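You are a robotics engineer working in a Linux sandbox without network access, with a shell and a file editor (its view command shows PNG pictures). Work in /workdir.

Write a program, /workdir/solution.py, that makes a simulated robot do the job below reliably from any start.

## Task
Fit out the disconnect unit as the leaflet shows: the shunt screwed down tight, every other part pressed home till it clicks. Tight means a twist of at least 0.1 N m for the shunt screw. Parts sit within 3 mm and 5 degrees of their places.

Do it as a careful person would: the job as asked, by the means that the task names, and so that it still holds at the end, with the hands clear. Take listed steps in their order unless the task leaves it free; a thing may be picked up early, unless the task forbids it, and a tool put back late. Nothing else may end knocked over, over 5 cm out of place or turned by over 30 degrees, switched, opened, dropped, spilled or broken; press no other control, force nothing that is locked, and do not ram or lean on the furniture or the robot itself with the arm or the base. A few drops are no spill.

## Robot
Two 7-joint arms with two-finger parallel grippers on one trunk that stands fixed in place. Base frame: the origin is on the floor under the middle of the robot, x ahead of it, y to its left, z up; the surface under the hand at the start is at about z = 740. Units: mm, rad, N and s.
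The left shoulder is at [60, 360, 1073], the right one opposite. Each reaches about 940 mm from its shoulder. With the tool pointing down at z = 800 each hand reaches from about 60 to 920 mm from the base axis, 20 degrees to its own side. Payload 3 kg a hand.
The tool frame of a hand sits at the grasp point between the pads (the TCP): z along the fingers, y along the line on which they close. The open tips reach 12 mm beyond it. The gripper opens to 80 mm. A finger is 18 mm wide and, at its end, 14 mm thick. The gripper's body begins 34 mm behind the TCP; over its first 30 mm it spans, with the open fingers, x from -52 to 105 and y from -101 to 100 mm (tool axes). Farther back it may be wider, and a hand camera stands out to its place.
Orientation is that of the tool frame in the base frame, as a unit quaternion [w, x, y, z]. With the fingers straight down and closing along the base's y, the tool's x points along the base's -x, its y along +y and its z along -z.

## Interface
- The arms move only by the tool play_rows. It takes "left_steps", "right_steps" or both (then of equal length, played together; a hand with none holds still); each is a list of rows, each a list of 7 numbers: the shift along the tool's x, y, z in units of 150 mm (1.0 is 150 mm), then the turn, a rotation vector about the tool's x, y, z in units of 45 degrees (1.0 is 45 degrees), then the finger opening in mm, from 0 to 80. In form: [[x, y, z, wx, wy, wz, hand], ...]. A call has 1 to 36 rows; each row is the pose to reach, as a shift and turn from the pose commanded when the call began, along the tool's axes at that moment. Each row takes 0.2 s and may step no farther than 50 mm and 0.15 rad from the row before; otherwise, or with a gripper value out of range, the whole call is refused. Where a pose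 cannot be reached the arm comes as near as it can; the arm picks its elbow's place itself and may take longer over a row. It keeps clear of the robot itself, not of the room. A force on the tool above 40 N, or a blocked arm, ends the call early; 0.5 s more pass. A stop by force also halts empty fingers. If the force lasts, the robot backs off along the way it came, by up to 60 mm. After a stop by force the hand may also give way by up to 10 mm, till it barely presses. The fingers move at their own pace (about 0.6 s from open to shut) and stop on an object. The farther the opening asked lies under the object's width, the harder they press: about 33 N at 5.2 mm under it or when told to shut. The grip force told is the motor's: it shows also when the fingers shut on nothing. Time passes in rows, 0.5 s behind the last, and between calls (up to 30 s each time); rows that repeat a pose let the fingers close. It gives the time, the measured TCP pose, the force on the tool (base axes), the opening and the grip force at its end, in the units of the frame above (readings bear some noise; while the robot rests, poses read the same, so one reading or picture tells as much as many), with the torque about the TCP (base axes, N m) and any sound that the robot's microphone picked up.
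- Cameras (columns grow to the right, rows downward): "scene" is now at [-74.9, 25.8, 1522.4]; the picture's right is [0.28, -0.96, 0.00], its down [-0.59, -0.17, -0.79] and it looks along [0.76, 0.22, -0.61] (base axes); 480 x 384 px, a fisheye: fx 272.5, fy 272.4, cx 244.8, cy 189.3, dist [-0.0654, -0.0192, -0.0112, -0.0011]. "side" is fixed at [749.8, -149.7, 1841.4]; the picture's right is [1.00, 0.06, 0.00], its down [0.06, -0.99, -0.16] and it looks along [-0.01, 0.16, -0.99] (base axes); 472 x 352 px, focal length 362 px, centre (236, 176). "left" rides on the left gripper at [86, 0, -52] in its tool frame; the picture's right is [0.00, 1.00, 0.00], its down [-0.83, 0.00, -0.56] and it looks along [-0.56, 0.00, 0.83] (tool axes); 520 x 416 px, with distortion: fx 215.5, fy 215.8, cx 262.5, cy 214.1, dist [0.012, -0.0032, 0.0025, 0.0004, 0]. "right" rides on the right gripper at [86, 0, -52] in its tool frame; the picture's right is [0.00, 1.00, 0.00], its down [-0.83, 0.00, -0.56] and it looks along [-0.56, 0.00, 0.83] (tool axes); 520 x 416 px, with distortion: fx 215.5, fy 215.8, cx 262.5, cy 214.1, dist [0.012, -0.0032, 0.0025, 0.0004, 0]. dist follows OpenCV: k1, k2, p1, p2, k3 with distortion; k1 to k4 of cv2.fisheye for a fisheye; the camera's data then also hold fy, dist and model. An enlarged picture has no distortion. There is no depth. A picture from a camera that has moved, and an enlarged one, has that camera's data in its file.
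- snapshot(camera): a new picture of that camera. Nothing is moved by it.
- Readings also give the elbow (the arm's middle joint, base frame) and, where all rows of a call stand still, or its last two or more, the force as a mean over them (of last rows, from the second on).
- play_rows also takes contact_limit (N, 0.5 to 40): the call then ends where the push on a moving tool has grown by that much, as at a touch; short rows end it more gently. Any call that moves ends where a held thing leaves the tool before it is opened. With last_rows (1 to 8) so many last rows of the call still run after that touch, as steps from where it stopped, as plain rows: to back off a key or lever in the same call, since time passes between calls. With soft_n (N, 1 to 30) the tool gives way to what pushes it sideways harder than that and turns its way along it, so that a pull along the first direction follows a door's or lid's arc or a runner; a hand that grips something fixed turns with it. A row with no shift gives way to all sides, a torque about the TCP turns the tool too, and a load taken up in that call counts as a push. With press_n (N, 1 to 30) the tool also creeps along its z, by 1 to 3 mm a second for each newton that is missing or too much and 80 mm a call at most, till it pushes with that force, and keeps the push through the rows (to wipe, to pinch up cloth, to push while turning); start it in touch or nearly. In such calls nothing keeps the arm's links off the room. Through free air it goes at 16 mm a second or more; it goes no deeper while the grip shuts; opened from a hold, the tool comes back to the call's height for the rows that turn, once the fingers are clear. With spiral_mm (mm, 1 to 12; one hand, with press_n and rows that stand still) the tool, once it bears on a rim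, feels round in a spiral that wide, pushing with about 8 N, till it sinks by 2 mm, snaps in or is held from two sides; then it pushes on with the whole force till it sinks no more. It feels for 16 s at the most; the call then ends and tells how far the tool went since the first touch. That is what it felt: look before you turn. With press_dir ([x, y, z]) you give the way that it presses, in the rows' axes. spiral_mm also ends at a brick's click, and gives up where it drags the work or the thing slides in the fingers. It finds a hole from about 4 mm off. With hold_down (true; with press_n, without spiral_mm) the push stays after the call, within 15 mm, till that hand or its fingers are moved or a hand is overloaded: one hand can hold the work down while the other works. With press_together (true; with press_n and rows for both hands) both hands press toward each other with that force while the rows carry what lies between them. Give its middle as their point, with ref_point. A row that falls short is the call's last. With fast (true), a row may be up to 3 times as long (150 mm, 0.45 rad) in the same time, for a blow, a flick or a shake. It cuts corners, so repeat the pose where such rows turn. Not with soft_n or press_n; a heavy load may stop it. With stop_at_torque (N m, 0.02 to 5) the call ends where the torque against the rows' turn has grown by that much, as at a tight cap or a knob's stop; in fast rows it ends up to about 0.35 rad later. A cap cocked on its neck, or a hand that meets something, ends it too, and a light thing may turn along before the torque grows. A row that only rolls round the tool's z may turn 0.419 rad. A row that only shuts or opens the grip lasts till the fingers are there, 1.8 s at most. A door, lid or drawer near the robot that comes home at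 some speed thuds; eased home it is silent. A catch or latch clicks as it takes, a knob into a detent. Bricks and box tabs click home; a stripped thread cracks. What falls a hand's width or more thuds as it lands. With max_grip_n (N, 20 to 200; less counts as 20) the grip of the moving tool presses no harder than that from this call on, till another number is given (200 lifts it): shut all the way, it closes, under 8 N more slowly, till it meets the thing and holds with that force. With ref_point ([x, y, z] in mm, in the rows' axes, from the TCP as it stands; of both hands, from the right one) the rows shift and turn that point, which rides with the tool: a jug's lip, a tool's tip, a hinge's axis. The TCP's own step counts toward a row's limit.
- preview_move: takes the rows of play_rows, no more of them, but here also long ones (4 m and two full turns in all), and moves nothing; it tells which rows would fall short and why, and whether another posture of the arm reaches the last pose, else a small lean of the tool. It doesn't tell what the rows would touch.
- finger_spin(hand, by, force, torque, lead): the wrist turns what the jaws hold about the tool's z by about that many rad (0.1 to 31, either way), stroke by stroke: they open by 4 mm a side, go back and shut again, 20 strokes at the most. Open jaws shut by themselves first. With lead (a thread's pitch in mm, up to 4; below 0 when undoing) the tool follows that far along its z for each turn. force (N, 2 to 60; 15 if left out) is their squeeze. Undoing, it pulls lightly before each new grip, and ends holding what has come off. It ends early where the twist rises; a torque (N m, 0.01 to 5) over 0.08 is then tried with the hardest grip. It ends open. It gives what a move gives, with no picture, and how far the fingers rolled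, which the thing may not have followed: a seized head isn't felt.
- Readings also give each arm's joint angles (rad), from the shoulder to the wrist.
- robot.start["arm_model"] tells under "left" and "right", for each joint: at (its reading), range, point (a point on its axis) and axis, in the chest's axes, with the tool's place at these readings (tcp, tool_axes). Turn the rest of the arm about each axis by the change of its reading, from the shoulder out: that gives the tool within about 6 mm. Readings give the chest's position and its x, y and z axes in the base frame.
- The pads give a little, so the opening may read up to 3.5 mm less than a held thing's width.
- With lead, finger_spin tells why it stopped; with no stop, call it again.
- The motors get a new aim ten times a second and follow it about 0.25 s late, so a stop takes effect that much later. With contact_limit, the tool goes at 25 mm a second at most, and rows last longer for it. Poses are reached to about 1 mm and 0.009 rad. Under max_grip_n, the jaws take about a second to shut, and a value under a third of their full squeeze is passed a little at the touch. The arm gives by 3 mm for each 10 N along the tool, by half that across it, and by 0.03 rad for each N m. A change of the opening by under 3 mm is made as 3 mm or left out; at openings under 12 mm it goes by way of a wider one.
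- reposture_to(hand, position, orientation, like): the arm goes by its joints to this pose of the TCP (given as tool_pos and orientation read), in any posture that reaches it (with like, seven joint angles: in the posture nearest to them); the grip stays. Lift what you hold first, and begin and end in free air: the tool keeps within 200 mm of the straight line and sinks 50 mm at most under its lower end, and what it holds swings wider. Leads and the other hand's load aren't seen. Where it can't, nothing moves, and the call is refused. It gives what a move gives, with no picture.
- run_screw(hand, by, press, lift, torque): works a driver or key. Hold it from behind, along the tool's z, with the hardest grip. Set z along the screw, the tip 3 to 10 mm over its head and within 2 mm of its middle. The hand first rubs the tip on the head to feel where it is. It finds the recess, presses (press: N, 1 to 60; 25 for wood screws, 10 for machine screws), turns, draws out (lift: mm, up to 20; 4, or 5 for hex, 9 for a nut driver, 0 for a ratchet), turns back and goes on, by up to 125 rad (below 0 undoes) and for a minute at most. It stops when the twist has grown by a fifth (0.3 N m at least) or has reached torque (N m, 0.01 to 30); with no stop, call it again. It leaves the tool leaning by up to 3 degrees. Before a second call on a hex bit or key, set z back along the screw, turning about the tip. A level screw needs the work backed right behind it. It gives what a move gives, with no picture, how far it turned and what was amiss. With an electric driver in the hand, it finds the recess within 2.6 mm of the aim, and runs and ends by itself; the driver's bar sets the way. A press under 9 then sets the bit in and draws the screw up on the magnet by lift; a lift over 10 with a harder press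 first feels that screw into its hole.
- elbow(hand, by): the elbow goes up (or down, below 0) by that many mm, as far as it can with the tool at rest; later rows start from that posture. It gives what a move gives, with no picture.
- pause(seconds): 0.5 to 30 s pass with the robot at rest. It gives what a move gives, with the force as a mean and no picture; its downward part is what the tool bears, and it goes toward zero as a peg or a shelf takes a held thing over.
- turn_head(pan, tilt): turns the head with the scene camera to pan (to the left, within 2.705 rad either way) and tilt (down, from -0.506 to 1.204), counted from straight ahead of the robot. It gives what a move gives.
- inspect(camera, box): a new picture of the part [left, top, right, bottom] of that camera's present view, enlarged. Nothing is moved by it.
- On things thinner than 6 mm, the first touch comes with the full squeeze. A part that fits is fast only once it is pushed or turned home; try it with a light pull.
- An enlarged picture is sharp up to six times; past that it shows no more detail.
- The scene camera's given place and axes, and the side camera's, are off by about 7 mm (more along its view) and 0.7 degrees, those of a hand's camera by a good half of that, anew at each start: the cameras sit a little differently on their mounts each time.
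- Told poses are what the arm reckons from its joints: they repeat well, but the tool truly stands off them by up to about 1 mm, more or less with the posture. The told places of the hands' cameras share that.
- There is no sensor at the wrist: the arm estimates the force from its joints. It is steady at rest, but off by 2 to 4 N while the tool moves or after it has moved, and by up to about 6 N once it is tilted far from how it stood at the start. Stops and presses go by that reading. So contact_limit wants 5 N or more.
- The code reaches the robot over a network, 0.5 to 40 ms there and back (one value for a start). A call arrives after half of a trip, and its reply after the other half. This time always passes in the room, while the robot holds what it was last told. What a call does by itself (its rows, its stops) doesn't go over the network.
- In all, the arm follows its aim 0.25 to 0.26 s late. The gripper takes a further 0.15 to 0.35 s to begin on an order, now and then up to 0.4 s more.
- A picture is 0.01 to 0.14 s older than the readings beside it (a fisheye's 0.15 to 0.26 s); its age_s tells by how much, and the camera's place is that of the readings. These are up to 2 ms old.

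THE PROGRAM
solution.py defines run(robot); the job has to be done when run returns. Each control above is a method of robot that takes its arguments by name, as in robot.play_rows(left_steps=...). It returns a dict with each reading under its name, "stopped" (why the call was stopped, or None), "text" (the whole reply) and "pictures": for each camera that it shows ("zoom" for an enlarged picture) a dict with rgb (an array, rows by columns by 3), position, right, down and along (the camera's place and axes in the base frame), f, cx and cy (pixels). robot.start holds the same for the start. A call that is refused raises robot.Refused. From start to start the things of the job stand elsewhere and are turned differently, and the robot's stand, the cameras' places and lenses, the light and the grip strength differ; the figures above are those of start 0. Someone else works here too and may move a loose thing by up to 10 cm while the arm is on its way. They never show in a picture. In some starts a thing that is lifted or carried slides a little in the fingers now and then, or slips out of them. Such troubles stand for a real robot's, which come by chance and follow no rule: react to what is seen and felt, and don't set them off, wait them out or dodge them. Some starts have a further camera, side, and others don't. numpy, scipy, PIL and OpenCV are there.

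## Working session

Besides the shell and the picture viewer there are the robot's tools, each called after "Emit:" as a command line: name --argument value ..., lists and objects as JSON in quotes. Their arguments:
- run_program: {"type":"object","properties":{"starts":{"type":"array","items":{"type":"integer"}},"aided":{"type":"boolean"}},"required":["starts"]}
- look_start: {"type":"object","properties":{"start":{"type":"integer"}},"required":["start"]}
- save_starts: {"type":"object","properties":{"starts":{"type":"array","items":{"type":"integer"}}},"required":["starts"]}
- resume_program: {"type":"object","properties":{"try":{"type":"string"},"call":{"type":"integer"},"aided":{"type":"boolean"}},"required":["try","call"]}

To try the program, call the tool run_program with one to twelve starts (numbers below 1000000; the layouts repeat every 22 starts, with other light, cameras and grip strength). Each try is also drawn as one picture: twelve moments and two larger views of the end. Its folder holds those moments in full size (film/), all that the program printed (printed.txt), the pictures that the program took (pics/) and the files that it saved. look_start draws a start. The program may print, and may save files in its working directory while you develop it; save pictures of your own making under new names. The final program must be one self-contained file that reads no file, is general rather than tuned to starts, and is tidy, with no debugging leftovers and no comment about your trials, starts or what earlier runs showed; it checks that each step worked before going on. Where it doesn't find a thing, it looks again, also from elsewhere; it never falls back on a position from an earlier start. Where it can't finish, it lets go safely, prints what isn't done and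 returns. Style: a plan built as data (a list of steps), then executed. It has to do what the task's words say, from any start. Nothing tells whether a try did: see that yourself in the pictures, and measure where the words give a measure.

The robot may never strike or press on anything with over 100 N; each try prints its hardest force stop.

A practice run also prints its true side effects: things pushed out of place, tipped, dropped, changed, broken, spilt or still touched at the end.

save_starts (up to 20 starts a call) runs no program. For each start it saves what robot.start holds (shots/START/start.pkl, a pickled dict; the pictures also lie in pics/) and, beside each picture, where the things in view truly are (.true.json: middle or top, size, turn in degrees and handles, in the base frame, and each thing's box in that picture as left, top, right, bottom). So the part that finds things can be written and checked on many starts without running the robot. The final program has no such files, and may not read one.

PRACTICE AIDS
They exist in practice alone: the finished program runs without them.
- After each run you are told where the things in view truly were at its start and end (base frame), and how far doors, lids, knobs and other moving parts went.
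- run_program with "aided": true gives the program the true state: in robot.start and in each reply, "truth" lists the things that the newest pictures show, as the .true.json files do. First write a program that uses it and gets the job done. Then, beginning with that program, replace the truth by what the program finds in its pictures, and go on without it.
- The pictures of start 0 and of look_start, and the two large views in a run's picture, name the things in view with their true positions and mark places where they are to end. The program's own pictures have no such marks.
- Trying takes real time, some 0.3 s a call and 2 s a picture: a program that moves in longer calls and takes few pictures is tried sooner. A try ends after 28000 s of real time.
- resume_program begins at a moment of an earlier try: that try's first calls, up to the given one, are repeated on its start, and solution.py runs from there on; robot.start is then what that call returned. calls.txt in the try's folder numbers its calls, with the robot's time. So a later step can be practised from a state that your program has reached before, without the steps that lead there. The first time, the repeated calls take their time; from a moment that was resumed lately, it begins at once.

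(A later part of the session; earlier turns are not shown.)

```bash
cd /workdir && cat src/0_head.py src/1_things.py
```

```text
"""Fits out the disconnect unit as its leaflet shows.

Things are found by fitting their outlines to the hand cameras' pictures. The job is the list PLAN at the end.
Units: mm, degrees, N. A pose is a 4 x 4 matrix.
"""
import contextlib
import copy
import functools
import itertools
import re
from collections import Counter, namedtuple
from dataclasses import dataclass

import cv2
import numpy as np
from numpy.linalg import inv, norm
from scipy.optimize import least_squares
from scipy.spatial import ConvexHull
from scipy.spatial.transform import Rotation


class Trouble(Exception):
    """A step cannot be finished."""


# ---------------------------------------------------------------- poses

def shift(x=0.0, y=0.0, z=0.0):
    pose = np.eye(4)
    pose[:3, 3] = x, y, z
    return pose


def turn(x=0.0, y=0.0, z=0.0):
    """The turn by this rotation vector."""
    pose = np.eye(4)
    pose[:3, :3] = cv2.Rodrigues(np.radians([x, y, z], dtype=float))[0]
    return pose


def offset(six):
    return shift(*six[:3]) @ turn(*six[3:6])


def difference(a, b):
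    """The shift and turn that lead from pose a to pose b, in the axes of a."""
    step = inv(a) @ b
    return np.r_[step[:3, 3], Rotation.from_matrix(step[:3, :3]).as_rotvec(degrees=True)]


def carry(pose, points):
    return np.asarray(points, float) @ pose[:3, :3].T + pose[:3, 3]


def raised(pose, by):
    return shift(z=by) @ pose


def distance(a, b):
    return norm(a[:3, 3] - b[:3, 3])


def heading(pose):
    """How far the pose's y axis is turned about the vertical."""
    return np.degrees(np.arctan2(-pose[0, 1], pose[1, 1]))


def upright(pose):
    return pose[2, 2] > 0.9


def wrap(angle, middle=0.0):
    return (angle - middle + 180) % 360 - 180 + middle


def pointing(yaw, tilt):
    """Fingers down, turned by yaw, then tilted about their closing line so that the camera rises."""
    return turn(z=yaw) @ turn(y=180 + tilt)


# ---------------------------------------------------------------- what the things look like

BENCH_TOP = 740.0
# How a colour differs from its surroundings, in red, green and blue. Metal may differ in any way.
TINTS = {"dark": (-1, -1, -1), "white": (1, 1, 1), "orange": (1, -0.2, -0.8), "red": (1, -1, 0), "blue": (-1, 0, 1),
         "yellow": (0.5, 0.5, -1), "copper": (1, -0.8, -0.2), "brown": (1, -1, -0.3), "window": (-1, 0.2, 0.8),
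         "steel": (0, 0, 0), "brass": (0, 0, 0)}
# The least and greatest hue (degrees) and saturation that a colour may show.
HUES = {"orange": (8, 44, 0.5, 1), "red": (-25, 12, 0.45, 1), "blue": (195, 245, 0.4, 1),
        "yellow": (28, 68, 0.35, 1), "copper": (2, 42, 0.3, 1), "brown": (2, 50, 0.25, 1),
        "white": (-60, 300, 0, 0.25), "steel": (-60, 300, 0, 0.35)}

# A convex piece of a thing. One with no colour only hides other pieces and is in the hand's way.
Solid = namedtuple("Solid", "colour corners round", defaults=[False])


def ring(width, depth, radius):
    if not radius:
        return np.array([[width, depth], [-width, depth], [-width, -depth], [width, -depth]]) / 2
    angles = (np.arange(4)[:, None] + np.linspace(0, 1, 5)).ravel() * np.pi / 2
    signs = np.repeat([[1, 1], [-1, 1], [-1, -1], [1, -1]], 5, axis=0)
    return signs * (np.array([width, depth]) / 2 - 0.999 * radius) + 0.999 * radius * np.c_[np.cos(angles), np.sin(angles)]


def block(colour, x, y, width, depth, low, high, radius=0.0, bevel=0.0):
    """An upright block; radius rounds its upright edges, bevel those of its top."""
    layers = [(low, 0.0), (high - bevel, 0.0), (high - 0.29 * bevel, 0.29 * bevel), (high, bevel)]
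    rings = [(ring(width - 2 * less, depth - 2 * less, radius - less) + (x, y), z) for z, less in dict.fromkeys(layers)]
    return Solid(colour, np.vstack([np.c_[points, np.full(len(points), z)] for points, z in rings]))


def mark(colour, x, y, width, depth, z, radius=0.0):
    return block(colour, x, y, width, depth, z, z, radius)


def roll(colour, start, end, diameter, bevel=0.0):
    """A cylinder along x; bevel rounds the rim at its end."""
    corners = block(colour, 0, 0, diameter, diameter, 0, abs(end - start), diameter / 2, bevel).corners[:, [2, 0, 1]]
    return Solid(colour, corners * [np.sign(end - start), 1, 1] + [start, 0, 0], True)


def lathed(colour, *profile):
    """An upright round solid, from pairs of height and diameter."""
    return Solid(colour, np.vstack([block(colour, 0, 0, width, width, z, z, width / 2).corners for z, width in profile]))


def corners_of(solids):
    return np.vstack([solid.corners for solid in solids])


RELAY_BLADES = [(0, 8, 6.3, 0.8), (0, -8, 0.8, 6.3), (8, 0, 0.8, 6.3), (-8, 0, 0.8, 6.3)]


def relay_socket(colour, x, y):
    return [block(colour, x, y, 31.2, 31.2, 36, 48, 2.5)] + [
        mark("dark", x + a, y + b, max(width + 0.4, 1.7), max(depth + 0.4, 1.7), 48) for a, b, width, depth in RELAY_BLADES]


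def blade_socket(colour, x, y):
    return [block(colour, x, y, 13.3, 34.2, 36, 47, 2)] + [mark("dark", x, y + b, 1.7, 8.5, 47) for b in (-7.3, 7.3)]


# Where the jaws may take a thing: the hand's yaw, the width between the jaws, and the middle of the pads.
Grip = namedtuple("Grip", "yaw width point")


def grips(height, along_x=None, along_y=None, x=0.0):
    """The grips that close along a thing's x and y, given its widths there; the narrower one comes first."""
    both = [Grip(yaw, width, (x, 0, height)) for yaw, width in ((90, along_x), (0, along_y)) if width]
    return tuple(sorted(both, key=lambda grip: grip.width))


@dataclass
class Kind:
    """A kind of thing. Its frame has z up, with the origin under its middle, on the face that it rests on."""
    solids: list
    colour: str             # a colour that it shows ...
    spot: tuple             # ... in line with this point
    rest: float = 0.0       # height of the origin over the bench, where it is laid out
    symmetry: int = 180     # the least turn about z after which it looks the same
    foot: float = 0.0       # how far its pins reach under the origin
    sunk: float = 14.0      # how far it has to rise to come clear of what it is laid out on
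    skirt: float = 0.0      # how far it comes down round what it covers
    grips: tuple = ()       # where it is taken from above, the better ones first
    pinches: tuple = ()     # where it can be taken from any side, when it has fallen over or changes hands
    side: str = "right"     # the hand that takes it
    rolls: tuple = (0,)     # turns about its x after which it looks the same
    rests: tuple = ()       # its poses on the unit at which it can be put aside
    steady: bool = False    # whether it stands on the bare bench
    wobble: float = 0.4     # how far it may lean toward one pad
    shiny: bool = False     # whether only its hue tells it from what is around it
    keyed: bool = False     # whether only a small mark tells its quarter turns apart
    clear: bool = False     # whether it can be seen through
    bulky: bool = False     # whether it fills the view of the hand that holds it
    stand: tuple = ()       # the solids of what it is laid out on
    base: str = ""          # the thing that it stands in, and by which it is found

    def body(self):
        """Its solids but for pins and blades."""
        return [solid for solid in self.solids if solid.colour not in ("steel", "brass") or solid.round]

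    def likenesses(self):
        """The turns after which it looks the same."""
        return [turn(z=angle) @ turn(x=roll) for angle in range(0, 360, max(self.symmetry, 15)) for roll in self.rolls]

    def near_likenesses(self):
        """The quarter turns about the middle of its body after which that fills about the same room."""
        corners = corners_of(solid for solid in self.body() if solid.colour)
        middle, size = shift(*(corners.max(0) + corners.min(0)) / 2), np.ptp(corners, axis=0)
        turns = (turn(*vector) for vector in Rotation.create_group("O").as_rotvec(degrees=True))
        return [middle @ alike @ inv(middle) for alike in turns if np.allclose(abs(alike[:3, :3]) @ size, size, rtol=0.2)]

    def angle(self, a, b):
        """The angle between two of its poses, as far as it shows."""
        return min(norm(difference(a, b @ alike)[3:]) for alike in self.likenesses())

    def levelled(self, pose):
        """The same pose; a cylinder, which shows no roll, is taken to have its z up."""
        return pose @ turn(x=np.degrees(np.arctan2(-pose[2, 1], pose[2, 2]))) if self.solids[0].round else pose

    def radius(self):
        """How far it reaches from its spot."""
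        return max(norm(solid.corners - self.spot, axis=1).max() for solid in self.solids if solid.colour)

    def laid_out(self):
        """The height of the surface on which it is laid out, and its pose on that."""
        above = -boxes_of(self.stand)[:, 1, 2].min() if self.stand else 0
        return BENCH_TOP + self.rest - above, shift(z=above)

    def tumbles(self):
        """Its poses on a surface at height zero: on each face, edge and corner that it may come to rest on."""
        corners = corners_of(self.solids)
        attitudes = [turn(x=tip) @ turn(z=spin) for tip in (range(0, 181, 45) if self.pinches else (0,))
                     for spin in (range(0, self.symmetry, 45) if tip % 180 else (0,))]
        return [raised(attitude, -carry(attitude, corners)[:, 2].min()) for attitude in attitudes]


TRAY = (block(None, 0, 0, 70, 56, -18, 0),)


def relay(colour):
    solids = [block(colour, 0, 0, 27.6, 27.6, 2.8, 24.6, 1.8, 1.4), mark("dark", 0, -10.5, 15.8, 2.9, 24.6),
              block("dark", 0, 0, 28, 28, 0, 2.8, 1)] + [block("brass", *blade, -11, 0) for blade in RELAY_BLADES]
    return Kind(solids, colour, (0, 0, 17), rest=18, symmetry=360, foot=11, grips=grips(16, 28, 28),
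                pinches=grips(4, 28, 28), side="left", keyed=True, stand=TRAY)


def blade_fuse(colour):
    solids = [block(colour, 0, 0, 9.2, 29.4, 16.2, 18.6, 0.7), block(colour, 0, 0, 8.4, 27, 0, 16.2, 1)]
    solids += [mark("white", 0, y, 1.4, 3.6, 18.6) for y in (10.2, -10.2)]
    solids += [block("brass", 0, y, 0.8, 8, -10, 0) for y in (7.3, -7.3)]
    return Kind(solids, colour, (0, 0, 13), rest=18, foot=10, grips=grips(13, 9, 29),
                pinches=grips(2, 8, 27) + grips(-2, along_y=27), side="left", stand=TRAY)


KINDS = {
    "unit": Kind(
        relay_socket("orange", -88, 30) + relay_socket("white", -42, 30)
        + blade_socket("red", -92, -28) + blade_socket("blue", -62, -28)
        + [mark("white", 25, 37, 56, 17, 45.4, 2), block(None, 25, 37, 56, 17, 36, 45.3)]
        + [mark("dark", 25 + a, 37, 3.2, 3.2, 45.4, 1.6) for a in (-17, 17)]
        + [block("white", 5, -37, 80.2, 26.2, 36, 51.3, 2), block("orange", 84, 0, 32.1, 54.1, 36, 75.3, 3),
           block("white", 10, 0, 62, 21.8, 36, 40.6, 1), block(None, 0, 0, 226, 116, 6, 36),
           block(None, 0, 0, 276, 140, 0, 6), block(None, 0, 0, 268, 24, 6, 32)]
        + [block(None, 10 + a, 0, 16, 22, 40.6, 57) for a in (-23, 23)],
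        "blue", (-62, -28, 47), symmetry=360),
    "shunt": Kind(
        [block("copper", 0, 0, 71.9, 17.9, 0, 6.6, 0.5), block("dark", 0, 0, 18, 17.6, 6.6, 18.4)]
        + [block("copper", a, 0, 4, 17.9, 6.6, 18.6, 0.3) for a in (-11, 11)],
        "copper", (18, 0, 6.6), grips=grips(17, along_x=26) + grips(15, along_y=18)
        + tuple(Grip(yaw, 32, (0, 0, 18)) for yaw in (55, 125, 40, 140, 70, 110, 25, 155)),
        pinches=grips(3, along_y=18) + grips(17, along_x=26) + grips(3, along_x=72), steady=True),
    "screw": Kind(
        [lathed("yellow", (0, 10.7), (2.9, 10.7), (3.8, 9.6), (4.2, 7.4)), lathed("yellow", (0, 5.9), (-10.7, 5.9), (-12, 3.4))],
        "yellow", (0, 0, 3), rest=26, symmetry=1, foot=12, grips=grips(4.5, along_y=11), pinches=grips(-14, along_y=6),
        wobble=3, shiny=True, stand=(block(None, 0, 0, 60, 60, -26, -8),)),
    "cartridge fuse": Kind(
        [roll("dark", -3.7, 3.7, 13.5)] + [roll("white", 3.7 * way, 14.9 * way, 13.4) for way in (1, -1)]
        + [roll("steel", 14.9 * way, 25.5 * way, 14, 1.1) for way in (1, -1)],
        "white", (9, 0, 7), rest=31, foot=7, grips=grips(3, along_y=14), rolls=(0, -8, 8, -16, 16), steady=True,
        stand=(block(None, 0, 0, 80, 56, -31, -13), block(None, -18, 0, 7, 26, -13, -1), block(None, 18, 0, 7, 26, -13, -1))),
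    "resistor": Kind(
        [block("yellow", 0, 0, 50, 14.4, 0.3, 14.3, 1, 1)] + [block("steel", a, 0, 2.5, 2.5, -8, 0.3, 1.25) for a in (-17, 17)],
        "yellow", (0, 0, 10), rest=18, foot=8, grips=grips(11, along_x=50) + grips(11, along_y=14),
        pinches=grips(5, 50, 14), side="left", rests=(shift(-63, -28, 49.5),), stand=TRAY),
    "white relay": relay("white"),
    "orange relay": relay("orange"),
    "blue fuse": blade_fuse("blue"),
    "red fuse": blade_fuse("red"),
    "cover": Kind(
        [block("dark", -4.3, 0, 55.2, 13.6, 48.6, 70, 3, 3), mark("orange", 84, 0, 40.6, 62.6, 48.5, 2),
         mark("window", 84, 0, 25.4, 47.4, 48.3, 1), mark("yellow", -70.4, -48, 60.2, 12.2, 48.8),
         block(None, 0, 0, 230, 120, 0, 48)],
        "yellow", (-70, -48, 49), symmetry=360, grips=grips(62, 56, 14, x=-4.3)
        + tuple(Grip(yaw, 57, (-4.3, 0, 62)) for yaw in (78, 102, 66, 114)), side="left", skirt=46, steady=True, clear=True, bulky=True),
    "service plug": Kind(
        [block("orange", 0, 0, 34, 56, 0, 10.7, 4, 1.3), block("orange", 0, 0, 13, 46.2, 10.7, 30.2, 3, 3),
         block("dark", 0, 0, 21.8, 43.8, -21.3, -0.8, 1.6)],
        "orange", (0, 0, 22), rest=26.8, foot=23, sunk=25, grips=grips(23, 13, 46), pinches=grips(-14, 22, 44),
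        stand=(block(None, 0, 0, 60, 56, -27, -9),)),
    "driver": Kind(
        [block("orange", 0, 0, 42, 42, 116.9, 219.5, 6.7, 6), mark("dark", 0, 0, 9.9, 2.2, 219.5),
         mark("dark", 0, 0, 2.2, 9.9, 219.5), block(None, 0, 0, 32, 32, 88, 116.7), block(None, 0, 0, 10, 74, 97, 107),
         block(None, 0, 0, 6.4, 6.4, 0, 88)],
        "orange", (0, 0, 170), rest=6, symmetry=360, sunk=66, base="block", bulky=True,
        grips=grips(203, along_x=42) + tuple(Grip(yaw, 54, (0, 0, 203)) for yaw in (76, 104, 62, 118)),
        pinches=grips(130, along_y=42) + grips(150, along_x=42) + grips(195, 42, 42)),
    "block": Kind(
        [block("brown", 0, 0, 105, 70, 0, 70), mark("dark", 0, 0, 9, 9, 70, 4.5)], "brown", (25, 0, 70)),
}


def kind_of(name):
    return KINDS[name.rstrip(" 12")]


def hand_boxes(opening):
    """Five steps of each finger, then the body, its knob, the wrist and the camera, as opposite corners in the tool frame."""
    finger = np.array([[[-9, 0, -6], [9, 14.4, 10.5]], [[-9, 8, -10], [9, 16.4, -6]], [[-9.5, 10, -15], [9.5, 19, -10]],
                       [[-10, 12, -21], [10, 22.5, -15]], [[-11, 14, -34], [11, 29, -21]]])
    finger[:, :, 1] += opening / 2
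    return np.vstack([finger, np.sort(finger * [1, -1, 1], axis=1),
                      [[[-26, -102, -48], [26, 102, -34]], [[-32, -102, -100], [32, 102, -48]],
                       [[-52, -15, -68], [-26, 15, -34]], [[-60, -60, -270], [60, 60, -100]],
                       [[26, -16, -80], [105, 16, -34]]]])


def finger_solids(opening):
    """The pads and their backings, as the hand's camera sees them."""
    pad = block("dark", 0, 4.55, 18, 8.9, -5.15, 9.3).corners
    backing = block("white", 9, 11.55, 0, 5, -6.1, 9.45).corners
    return [Solid(colour, (corners + [0, opening / 2, 0]) * [1, sign, 1])
            for sign in (1, -1) for colour, corners in (("dark", pad), ("white", backing))]


def boxes_of(solids, axes=np.eye(3)):
    """How far each solid reaches along the axes, either way."""
    return np.array([[along.min(0), along.max(0)] for along in (solid.corners @ axes.T for solid in solids)])
```

```bash
cd /workdir && cat src/2_vision.py src/3a_arm.py
```

```text
# ---------------------------------------------------------------- seeing

# Axes that box in a cylinder along x closely.
ROUND_AXES = np.array([[1, 0, 0]] + [[0, np.cos(angle), np.sin(angle)] for angle in np.arange(8) * np.pi / 8])
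# Points on a thing's outline: in its frame, in the picture, their outward normals there, and their tints.
Outline = namedtuple("Outline", "points pixels normals tints")
# Solids to be fitted to a picture, and the (pose, boxes) of things that may hide them.
Sight = namedtuple("Sight", "picture solids screens")


class Picture:
    """An enlarged picture, with the tool's pose and the jaws' opening at the time."""

    def __init__(self, data, arm):
        self.image = cv2.GaussianBlur(data["rgb"].astype(np.float32), (0, 0), 0.8)
        self.focal, self.centre = data["f"], np.array([data["cx"], data["cy"]])
        self.tool, self.opening, self.arm = arm.pose, arm.opening, arm

    @property
    def camera(self):
        return self.tool @ self.arm.mount

    def hues(self):
        """The same picture with light and shade evened out."""
        even = copy.copy(self)
        even.image = 150 * self.image / (self.image.max(2, keepdims=True) + 12)
        return even

    def pixels(self, points):
        """Where points of the camera's frame appear."""
        return self.focal * points[..., :2] / points[..., 2:] + self.centre

    def shows(self, pixels, margin=5):
        return ((pixels > margin) & (pixels < np.array(self.image.shape[1::-1]) - margin)).all(-1)

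    def scale(self, point):
        """Pixels for each mm at a point of the base frame."""
        return self.focal / max(carry(inv(self.camera), point)[2], 30)

    def mask(self, colour):
        hue, saturation, value = cv2.split(cv2.cvtColor(self.image / 255, cv2.COLOR_RGB2HSV))
        hue = wrap(hue, 120)
        low, high, pale, deep = HUES[colour]
        bright = np.median(value) * (1.05 if colour == "white" else 0.35)
        return (hue >= low) & (hue <= high) & (saturation >= pale) & (saturation <= deep) & (value > min(bright, 0.85))


def camera_pose(data):
    pose = shift(*data["position"])
    pose[:3, :3] = Rotation.from_matrix(np.c_[data["right"], data["down"], data["along"]]).as_matrix()
    return pose


def ray_entries(eye, points, boxes):
    """For each ray from the eye through a point, and each box: where it enters (1 is at the point), or infinity."""
    ways = points - eye
    ways = np.where(abs(ways) < 1e-9, 1e-9, ways)[:, None]
    a, b = (boxes[:, 0] - eye) / ways, (boxes[:, 1] - eye) / ways
    first, last = np.minimum(a, b).max(2), np.maximum(a, b).min(2)
    return np.where((first < last) & (last > 0), first, np.inf)


def outline(sight, view, spacing=5.0, margin=5):
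    """The visible outline of the solids, to within margin of the picture's rim; view is their pose in the camera's frame."""
    picture, pieces = sight.picture, []
    for index, solid in enumerate(sight.solids):
        ahead = carry(view, solid.corners)
        if solid.colour is None or ahead[:, 2].min() < 5:
            continue
        flat = picture.pixels(ahead)
        start = cv2.convexHull(flat.astype(np.float32), returnPoints=False)[:, 0]
        end = np.roll(start, -1)
        sides = flat[end] - flat[start]
        lengths = norm(sides, axis=1) + 1e-9
        if lengths.sum() < 10 and not np.ptp(solid.corners[:, 2]):
            continue
        count = int(np.clip(lengths.sum() / spacing, 10, 400))
        along = (np.arange(count) + 0.5) / count * lengths.sum()
        k = np.searchsorted(np.cumsum(lengths), along)
        left = ((np.cumsum(lengths)[k] - along) / lengths[k])[:, None]
        pieces.append(np.c_[solid.corners[start[k]] * left + solid.corners[end[k]] * (1 - left),
                            sides[k, ::-1] * [1, -1] / lengths[k, None],
                            np.tile(TINTS[solid.colour] / (norm(TINTS[solid.colour]) + 1e-9), (count, 1)), np.full(count, index)])
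    table = np.vstack(pieces + [np.zeros((0, 9))])
    table = table[picture.shows(picture.pixels(carry(view, table[:, :3])), margin)]
    ahead, normals, owner = carry(view, table[:, :3]), table[:, 3:5], table[:, 8].astype(int)
    axes = ROUND_AXES if any(solid.round for solid in sight.solids) else np.eye(3)
    boxes = boxes_of(sight.solids, axes)
    bulky = (boxes[:, 1] - boxes[:, 0]).min(1) > 0
    colours = np.array([str(solid.colour) for solid in sight.solids])
    others = bulky & (owner[:, None] != np.arange(len(boxes)))
    hidden, back = np.zeros(len(table), bool), inv(view)
    for aside in (-2.0, 2.5):
        beside = ahead + np.c_[normals * aside * ahead[:, 2:] / picture.focal, np.zeros(len(table))]
        entries = np.where(others, ray_entries(axes @ back[:3, 3], carry(back, beside) @ axes.T, boxes), np.inf)
        first = entries.min(1)
        alike = bulky[owner] & (colours[owner] == colours[entries.argmin(1)]) & np.isfinite(first)
        hidden |= (first < 1 - 1.2 / ahead[:, 2]) | (aside > 0) & alike
        for pose, screen in sight.screens:
            into = inv(pose) @ picture.camera
            hidden |= (ray_entries(into[:3, 3], carry(into, beside), screen) < 1).any(1)
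    return Outline(table[~hidden, :3], picture.pixels(ahead[~hidden]), normals[~hidden], table[~hidden, 5:8])


def find_edges(sight, line, reach):
    """The edge of the right tint within reach (pixels) of each point of an outline, and how distinct it is (0 to 1)."""
    steps = np.arange(-reach - 1, reach + 1.01, 0.5)
    profile = 0.0
    for aside in (-1.2, 0.0, 1.2):
        at = (line.pixels + aside * line.normals[:, ::-1] * [1, -1])[:, None] + steps[:, None] * line.normals[:, None]
        profile = profile + cv2.remap(sight.picture.image, at.astype(np.float32), None, cv2.INTER_LINEAR,
                                      borderMode=cv2.BORDER_REPLICATE) / 3
    slope = profile[:, :-2] - profile[:, 2:]
    slope = np.where(line.tints.any(1, keepdims=True), (slope * line.tints[:, None]).sum(2), norm(slope, axis=2))
    before, here, after = slope[:, :-2], slope[:, 1:-1], slope[:, 2:]
    merit = np.where((here >= before) & (here >= after), here * np.exp(-0.5 * (steps[2:-2] / reach) ** 2), -1.0)
    best = np.arange(len(merit)), merit.argmax(1)
    bend = np.minimum(before[best] - 2 * here[best] + after[best], -1e-6)
    found = steps[2:-2][best[1]] + 0.25 * np.clip((before[best] - after[best]) / bend, -2, 2)
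    return line.pixels + found[:, None] * line.normals, np.clip((here[best] - 2) / 5, 0, 1) * (merit[best] > 0)


def fit(sights, views, spread, reaches=(3, 2, 1.2, 0.7, 0.5), start=None):
    """Adjusts some numbers, expected within spread of zero, till the outlines lie on the pictures' edges.

    views(numbers) gives each sight's pose in its camera's frame. Edges are sought within each of the reaches (mm) in turn.
    Returns the numbers and the share of the outlines that was seen.
    """
    spread = np.maximum(spread, 1e-4)
    numbers, share = np.zeros(len(spread)) if start is None else np.array(start, float), 0.0
    for reach in reaches:
        seen = []
        for index, (sight, view) in enumerate(zip(sights, views(numbers))):
            line = outline(sight, view)
            if len(line.points):
                scale = sight.picture.focal / np.median(carry(view, line.points)[:, 2])
                seen.append((index, line, scale, *find_edges(sight, line, max(2.0, reach * scale))))
        if sum(len(line.points) for _, line, *_ in seen) < 10:
            return numbers, 0.0

        def misses(values):
            poses = views(values)
            return np.concatenate([((sights[k].picture.pixels(carry(poses[k], line.points)) - edges) * line.normals).sum(1)
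                                   / scale for k, line, scale, edges, _ in seen])

        distinct = np.concatenate([weights for *_, weights in seen])
        grain = np.concatenate([np.full(len(weights), 1 / scale) for _, _, scale, _, weights in seen])
        miss = misses(numbers)
        slopes = np.array([misses(numbers + 0.01 * unit) - miss for unit in np.eye(len(numbers))]).T / 0.01
        change = np.zeros(len(numbers))
        for _ in range(6):
            weight = distinct / (1 + ((miss + slopes @ change) / np.maximum(0.3 * reach, 0.5 * grain)) ** 2) / (0.3 + grain) ** 2
            change = np.linalg.solve(slopes.T @ (slopes * weight[:, None]) + np.diag(spread ** -2.0),
                                     -slopes.T @ (weight * miss) - numbers / spread ** 2)
        numbers = numbers + change
        share = np.mean(distinct * (abs(miss + slopes @ change) < 0.3 + 0.7 * grain))
    return numbers, share


def fit_pose(sights, guess, spread, reaches=(3, 2, 1.2, 0.7, 0.5), about=None):
    """The pose near the guess that suits the pictures best; spread is in the axes of about, or else of the guess."""
    about = guess if about is None else about
    backs, rest = [inv(sight.picture.camera) @ about for sight in sights], inv(about) @ guess
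    numbers, share = fit(sights, lambda six: [back @ offset(six) @ rest for back in backs], spread, reaches)
    return about @ offset(numbers) @ rest, share


def share_across(sight, pose, ways):
    """The share of the outline that is seen at this pose among those parts that a shift would move; the least for the ways."""
    picture, back = sight.picture, inv(sight.picture.camera)
    line = outline(sight, back @ pose)
    if len(line.points) < 10:
        return 0.0
    scale = picture.focal / np.median(carry(back @ pose, line.points)[:, 2])
    edges, distinct = find_edges(sight, line, max(2.0, 0.5 * scale))
    seen = distinct * (norm(edges - line.pixels, axis=1) < 0.3 * scale + 0.7)
    moves = (picture.pixels(carry(back @ shift(*way) @ pose, line.points)) - line.pixels for way in ways)
    return min(np.average(seen, weights=(move * line.normals).sum(1) ** 2 + 1e-9) for move in moves)


def support(sight, pose, share):
    """How much of the outline speaks for a pose: the given share of it, less where steel should be but colour shows."""
    view = inv(sight.picture.camera) @ pose
    steel = [solid if solid.colour == "steel" else solid._replace(colour=None) for solid in sight.solids]
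    line = outline(sight._replace(solids=steel), view)
    columns, rows = np.rint(line.pixels - 2 * line.normals).astype(int).T
    stained = np.sum(~sight.picture.mask("steel")[rows, columns]) if len(rows) else 0
    return share * len(outline(sight, view).points) - stained


class Contrast:
    """Tells how well an outline, moved about in a picture, meets edges there within about blur pixels."""

    def __init__(self, picture, blur):
        smooth = cv2.GaussianBlur(picture.image, (0, 0), blur)
        level = smooth.max(2, keepdims=True) + 30
        self.slopes = np.stack([np.gradient(smooth, axis=axis) * blur / level for axis in (1, 0)], 2)
        self.picture = picture

    def rate(self, line, moves):
        """A rate for each move; a move is one shift in pixels for all points of the outline, or one for each."""
        every = np.flatnonzero(line.tints.any(1))[::1 + len(line.points) // 150]
        if len(every) < 8:
            return np.zeros(len(moves))
        at = line.pixels[every] + (moves[:, None] if moves.ndim == 2 else moves[:, every])
        inside = self.picture.shows(at, 1)
        at = np.rint(at * inside[..., None]).astype(int)
        wanted = -line.normals[every, :, None] * line.tints[every, None, :]
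        return (np.tanh(np.einsum("mpac,pac->mp", self.slopes[at[..., 1], at[..., 0]], wanted) / 0.06) * inside).mean(1)


def align(sight, guess, radius):
    """The guess, shifted across the line of sight by up to radius (mm) to where its outline meets most edges."""
    picture = sight.picture
    view = inv(picture.camera) @ guess
    line = outline(sight, view, 3)
    if len(line.points) < 8:
        return guess
    scale = picture.focal / np.median(carry(view, line.points)[:, 2])
    grid = np.mgrid[-12:13, -12:13].reshape(2, -1).T * radius / 12
    rates = Contrast(picture, max(1.0, scale * radius / 10)).rate(line, grid * scale)
    best = grid[(rates * (1 - 0.15 * (norm(grid, axis=1) / radius) ** 2)).argmax()]
    return shift(*picture.camera[:3, :2] @ best) @ guess


def slides(sight, guess, pads):
    """Likely poses of a thing that may have slid and turned between the pads."""
    picture, back = sight.picture, inv(sight.picture.camera)
    contrast = Contrast(picture, max(1.0, 0.7 * picture.scale(pads[:3, 3])))
    shifts = np.mgrid[-12:13, 0:1, -8:17].reshape(3, -1).T @ pads[:3, :3].T
    for pitch in range(-36, 37, 6):
        pose = pads @ turn(y=pitch) @ inv(pads) @ guess
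        line = outline(sight, back @ pose, 6)
        rates = contrast.rate(line, picture.pixels(carry(back, carry(pose, line.points) + shifts[:, None])) - line.pixels)
        yield shift(*shifts[(rates - norm(shifts, axis=1) / 150).argmax()]) @ pose


def search(picture, kind, lies, allowed, keep=8):
    """The likeliest poses of a thing in a picture, best first.

    lies are pairs of the height of a surface and the thing's pose on it, but for its place and heading.
    allowed(places, height) tells at which places (n x 2) there is such a surface.
    """
    camera, contrast, found = picture.camera, None, []
    back, eye, in_tool = inv(camera), camera[:3, 3], inv(picture.tool)
    rows, columns = np.nonzero(picture.mask(kind.colour))
    rays = np.c_[(np.c_[columns, rows] - picture.centre) / picture.focal, np.ones(len(rows))] @ camera[:3, :3].T
    behind_hand = ray_entries(carry(in_tool, eye), carry(in_tool, eye + rays), hand_boxes(picture.opening)[:-1])
    rays = rays[(rays[:, 2] < -0.3) & np.isinf(behind_hand).all(1)]
    corners = corners_of(solid for solid in kind.solids if solid.colour)
    for height, lie in lies:
        level, span = height + carry(lie, kind.spot)[2], norm(np.ptp(carry(lie, corners)[:, :2], axis=0))
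        seeds = np.unique(np.rint((eye + rays * (level - eye[2]) / rays[:, 2:])[:, :2] / 2) @ (1, 1j))
        seeds = 2 * np.c_[seeds.real, seeds.imag]
        seeds = seeds[allowed(seeds, height)]
        tiles = np.unique(seeds // 50 @ (1, 1j), return_inverse=True)[1]
        surface = (shift(z=height - 1), np.array([[[0, -2000, -100], [2000, 2000, 0]]]))
        for tile in np.flatnonzero(np.bincount(tiles) > 3):
            places = np.c_[seeds[tiles == tile], np.full((tiles == tile).sum(), level)]
            middle = places.mean(0)
            contrast = contrast or Contrast(picture, max(1.0, 1.3 * picture.scale(middle)))
            moves = picture.pixels(carry(back, places)) - picture.pixels(carry(back, middle))
            for yaw in np.arange(0, kind.symmetry if abs(lie[2, 2]) > 0.99 else 360, min(10, np.degrees(7 / span))):
                about_spot = turn(z=yaw) @ shift(*-carry(lie, kind.spot)) @ lie
                line = outline(Sight(picture, kind.solids, [surface]), back @ shift(*middle) @ about_spot, 3, -999)
                rates = contrast.rate(line, moves)
                found.append((rates.max(), shift(*places[rates.argmax()]) @ about_spot))
    best = []
    for rate, pose in sorted(found, key=lambda entry: -entry[0]):
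        if len(best) < keep and rate > 0.2 and all(distance(pose, other) > 8 or kind.angle(pose, other) > 25 for other in best):
            best.append(pose)
    return best

# ---------------------------------------------------------------- moving

FINGER_END = np.array([9, 14.4, 10.5])      # a corner of the shut fingers' tips
SHUT = 1.0              # jaws that are less open than this are empty
PAD_DEPTH = 2.0         # from the tool point to the middle of the pads
LONGEST_STRETCH = 704   # from shoulder to wrist, a little short of a straight arm
EASY_POSTURE = [-0.1, 0.4, 0.0, 1.6, 0.0, 1.1, -1.7]    # the joints' angles at an arm's resting place
SPREAD = 0.2            # how far the tool strays outward for each mm that the arm gives under a downward press


def surface_points(boxes, spacing):
    points = []
    for low, high in boxes:
        grid = np.stack(np.meshgrid(*[np.linspace(a, b, int((b - a) / spacing) + 2) for a, b in zip(low, high)]), -1)
        points.append(grid[((grid == low) | (grid == high)).any(-1)])
    return np.vstack(points)


@functools.cache
def hand_points(opening):
    """Points on the fingers and on the rest of the hand, in the tool frame."""
    boxes = hand_boxes(opening)
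    return surface_points(boxes[:10], 5), surface_points(boxes[10:], 12)


def box_gap(points, boxes):
    """The least gap between the points and the boxes, up to 40 mm; below zero where a point is inside one."""
    near = points[((points < boxes[:, 1].max(0) + 40) & (points > boxes[:, 0].min(0) - 40)).all(1), None]
    outside = np.maximum(near - boxes[:, 1], boxes[:, 0] - near)
    return (norm(np.maximum(outside, 0), axis=2) + np.minimum(outside.max(2), 0)).min(initial=40.0)


def clearance(points, columns):
    """The least gap between the points and things given as (pose, boxes). There is no room under upright ones."""
    return min(box_gap(carry(inv(pose), points), boxes - [[0, 0, 1000 * upright(pose)], [0, 0, 0]]) for pose, boxes in columns)


def ground(places, columns):
    """How high the things, given as (pose, boxes), reach at each of the places (n x 2)."""
    sky, floor = np.array([0, 0, 1e7]), np.c_[places, np.zeros(len(places))]
    entries = [ray_entries(carry(inv(pose), sky), carry(inv(pose), floor), boxes).min(1) for pose, boxes in columns]
    return sky[2] * (1 - np.min(entries + [np.ones(len(places))], axis=0))


class Arm:
    """One arm with its gripper and camera."""

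    def __init__(self, robot, side):
        self.robot, self.side, self.sign = robot, side, 1 if side == "left" else -1
        self.read(robot.start)
        self.aim, self.jaws = self.pose, 80.0
        self.lens = robot.start["pictures"][side]
        self.told_mount = self.mount = inv(self.pose) @ camera_pose(self.lens)
        self.shoulder = (np.array(robot.start["chest position"])
                         + np.array(robot.start["arm_model"][side]["point"][0]) @ np.array(robot.start["chest axes"]))
        self.held = None    # the name of what the jaws hold ...
        self.hold = None    # ... and its pose in the tool frame
        self.clicked = False    # whether a click has been heard, and no pop since

    def read(self, reply):
        w, x, y, z = reply[self.side + "_orientation"]
        self.pose = shift(*reply[self.side + "_tool_pos"])
        self.pose[:3, :3] = Rotation.from_quat([x, y, z, w]).as_matrix()
        self.force, self.opening = np.array(reply[self.side + "_wrist_force"]), reply[self.side + "_opening"]
        self.joints, self.reply = np.array(reply[self.side + "_joint angles"]), reply
        return reply

    def yaw(self, pose):
        """The heading of a pose, counted within the range that the wrist can turn through."""
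        return wrap(heading(pose), -70 * self.sign)

    def slack(self, pose):
        """How far a pose lies inside what the arm can reach: in mm of stretch, or half degrees of the wrist's turn or bend."""
        flange, fingers = carry(pose, [0, 0, -207]) - self.shoulder, pose[:3, 2]
        along = flange @ fingers
        stretch = np.hypot(along, np.sqrt(flange @ flange - along ** 2) - 88)
        twist = self.sign * (np.degrees(np.arctan2(flange[1], flange[0])) - self.yaw(pose))
        outward = flange[:2] / norm(flange[:2])
        bend = np.degrees(np.arctan2(flange[2], flange[:2] @ outward) - np.arctan2(fingers[2], fingers[:2] @ outward))
        spare_bend = bend - 96 + 0.14 * stretch if fingers[2] < -0.5 else np.inf
        return min(LONGEST_STRETCH - stretch, 2 * (204 - twist), 2 * (twist + 110), 2 * spare_bend)

    def wound(self):
        """Whether the shoulder has swung round toward the end of its range."""
        return abs(self.joints[[0, 2]]).max() > 1.5

    def between(self, start, goal, step):
        """Evenly spaced poses up to the goal, at most step mm and 7.5 degrees apart."""
        yaws = self.yaw(start), self.yaw(goal)
        first = turn(z=-yaws[0]) @ shift(*-start[:3, 3]) @ start
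        lean = difference(first, turn(z=-yaws[1]) @ shift(*-goal[:3, 3]) @ goal)[3:]
        count = int(max(distance(start, goal) / step, (abs(yaws[1] - yaws[0]) + norm(lean)) / 7.5)) + 1
        return [shift(*(start[:3, 3] + part * (goal - start)[:3, 3])) @ turn(z=yaws[0] + part * (yaws[1] - yaws[0]))
                @ first @ turn(*lean * part) for part in np.arange(1, count + 1) / count]

    def through(self, goals, step):
        """Evenly spaced poses along straight lines from one goal to the next."""
        return [pose for start, goal in zip([self.aim, *goals], goals) for pose in self.between(start, goal, step)]

    def row(self, pose):
        return [*map(float, difference(self.aim, pose) / [150, 150, 150, 45, 45, 45]), float(self.jaws)]

    def reaches(self, goals):
        """Whether the robot expects to get through the goals without falling short."""
        poses = self.through(goals, 30)
        rows = [self.row(pose) for pose in poses[::-1][::len(poses) // 36 + 1][::-1]]
        text = self.robot.preview_move(**{self.side + "_steps": rows})["text"]
        log("preview", self.side, six(goals[-1]), text[:300])  # DEV
        return "every row is in reach" in text

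    def play(self, poses, **options):
        """Plays the poses as rows. Returns whether it got through them without a stop."""
        while poses:
            rows = list(itertools.takewhile(lambda row: 45 * norm(row[3:6]) < 160, map(self.row, poses[:36])))
            self.read(self.robot.play_rows(**{self.side + "_steps": rows}, **options))
            for sound in re.findall("snap|click|pop", str(self.reply.get("heard"))):
                self.clicked = sound != "pop"
            if self.reply["stopped"]:
                self.aim = self.pose
                return False
            self.aim, poses = poses[len(rows) - 1], poses[len(rows):]
            if "out of reach" in self.reply["text"] and distance(self.aim, self.pose) > 3:
                self.aim, poses = self.pose, []
        return True

    def move(self, *goals, step=30.0):
        """Moves through free air, in straight lines."""
        if not self.play(self.through(goals, step)):
            raise Trouble(f"the {self.side} arm was stopped: {self.reply['stopped']}")
        for _ in range(2):
            miss = difference(self.pose, goals[-1])
            if norm(miss[:3]) < 1.6 and norm(miss[3:]) < 0.8:
                return
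            self.aim = self.pose
            self.play(self.between(self.aim, goals[-1], step))
        if distance(self.pose, goals[-1]) > 3:
            self.aim = self.pose
            raise Trouble(f"the {self.side} arm fell short of its goal")

    def unwind(self, goal):
        """Goes to the goal by its joints, into the easy posture."""
        x, y, z, w = Rotation.from_matrix(goal[:3, :3]).as_quat().tolist()
        self.read(self.robot.reposture_to(hand=self.side, position=goal[:3, 3].tolist(), orientation=[w, x, y, z],
                                          like=EASY_POSTURE))
        self.aim = self.pose

    def settle(self, goal):
        """Moves to the goal and makes up for what the joints lag behind."""
        self.move(goal, step=12)
        for _ in range(3):
            miss = carry(goal, self.hold[:3, 3]) - carry(self.pose, self.hold[:3, 3])
            if norm(miss[:2]) > 0.35:
                self.play([shift(*0.7 * miss[:2]) @ self.aim])

    def check_hold(self):
        if self.held and self.opening < SHUT:
            raise Trouble(f"the {self.held} is not between the jaws")

    def set_jaws(self, opening):
        self.jaws = float(np.clip(opening, 0, 80))
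        self.play([self.aim] * 2)

    def feel_to(self, goal, force, step=4.0):
        """Moves slowly toward the goal till something is touched. Returns whether it got there."""
        return self.play(self.between(self.aim, goal, step), contact_limit=force)

    def press(self, force, seconds=1, way=(0, 0), **options):
        """Presses down for so long, then goes this way along the bench with the push kept.

        The arm spreads under the load, so the press leans toward the shoulder to come out straight.
        """
        inward = (self.shoulder - self.aim[:3, 3])[:2]
        down = np.r_[SPREAD * inward / norm(inward), -1] @ self.aim[:3, :3]
        poses = [self.aim] * int(5 * seconds) + self.between(self.aim, shift(*way) @ self.aim, 5)
        self.play(poses, press_n=force, press_dir=(down / norm(down)).tolist(), **options)
        self.aim = self.pose

    def look(self, points=None, margin=8.0):
        """A picture enlarged on these points of the base frame, or the whole view."""
        size = np.array(self.lens["rgb"].shape[1::-1], float)
        low, high = np.zeros(2), size
        if points is not None:
            ahead = carry(inv(self.pose @ self.mount), np.reshape(points, (-1, 3)))
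            depth = np.maximum(ahead[:, 2:], 20)
            pixels = self.lens["f"] * ahead[:, :2] / depth + (self.lens["cx"], self.lens["cy"])
            pad = self.lens["f"] * margin / depth + 3
            low, high = np.clip((pixels - pad).min(0), 0, size), np.clip((pixels + pad).max(0), 0, size)
            half = size * np.clip(((high - low) / size).max(), 1 / 6, 1) / 2
            middle = np.clip((low + high) / 2, half, size - half)
            low, high = middle - half, middle + half
        reply = self.robot.inspect(camera=self.side, box=[int(round(edge)) for edge in (*low, *high)])
        return Picture(reply["pictures"]["zoom"], self)

    def facing(self, point, away, yaw, tilt):
        """The tool's pose at which its camera looks at the point from so far away."""
        attitude = pointing(yaw, tilt)
        return shift(*(np.array(point) - carry(attitude @ self.mount, [0, 0, away]))) @ attitude
```

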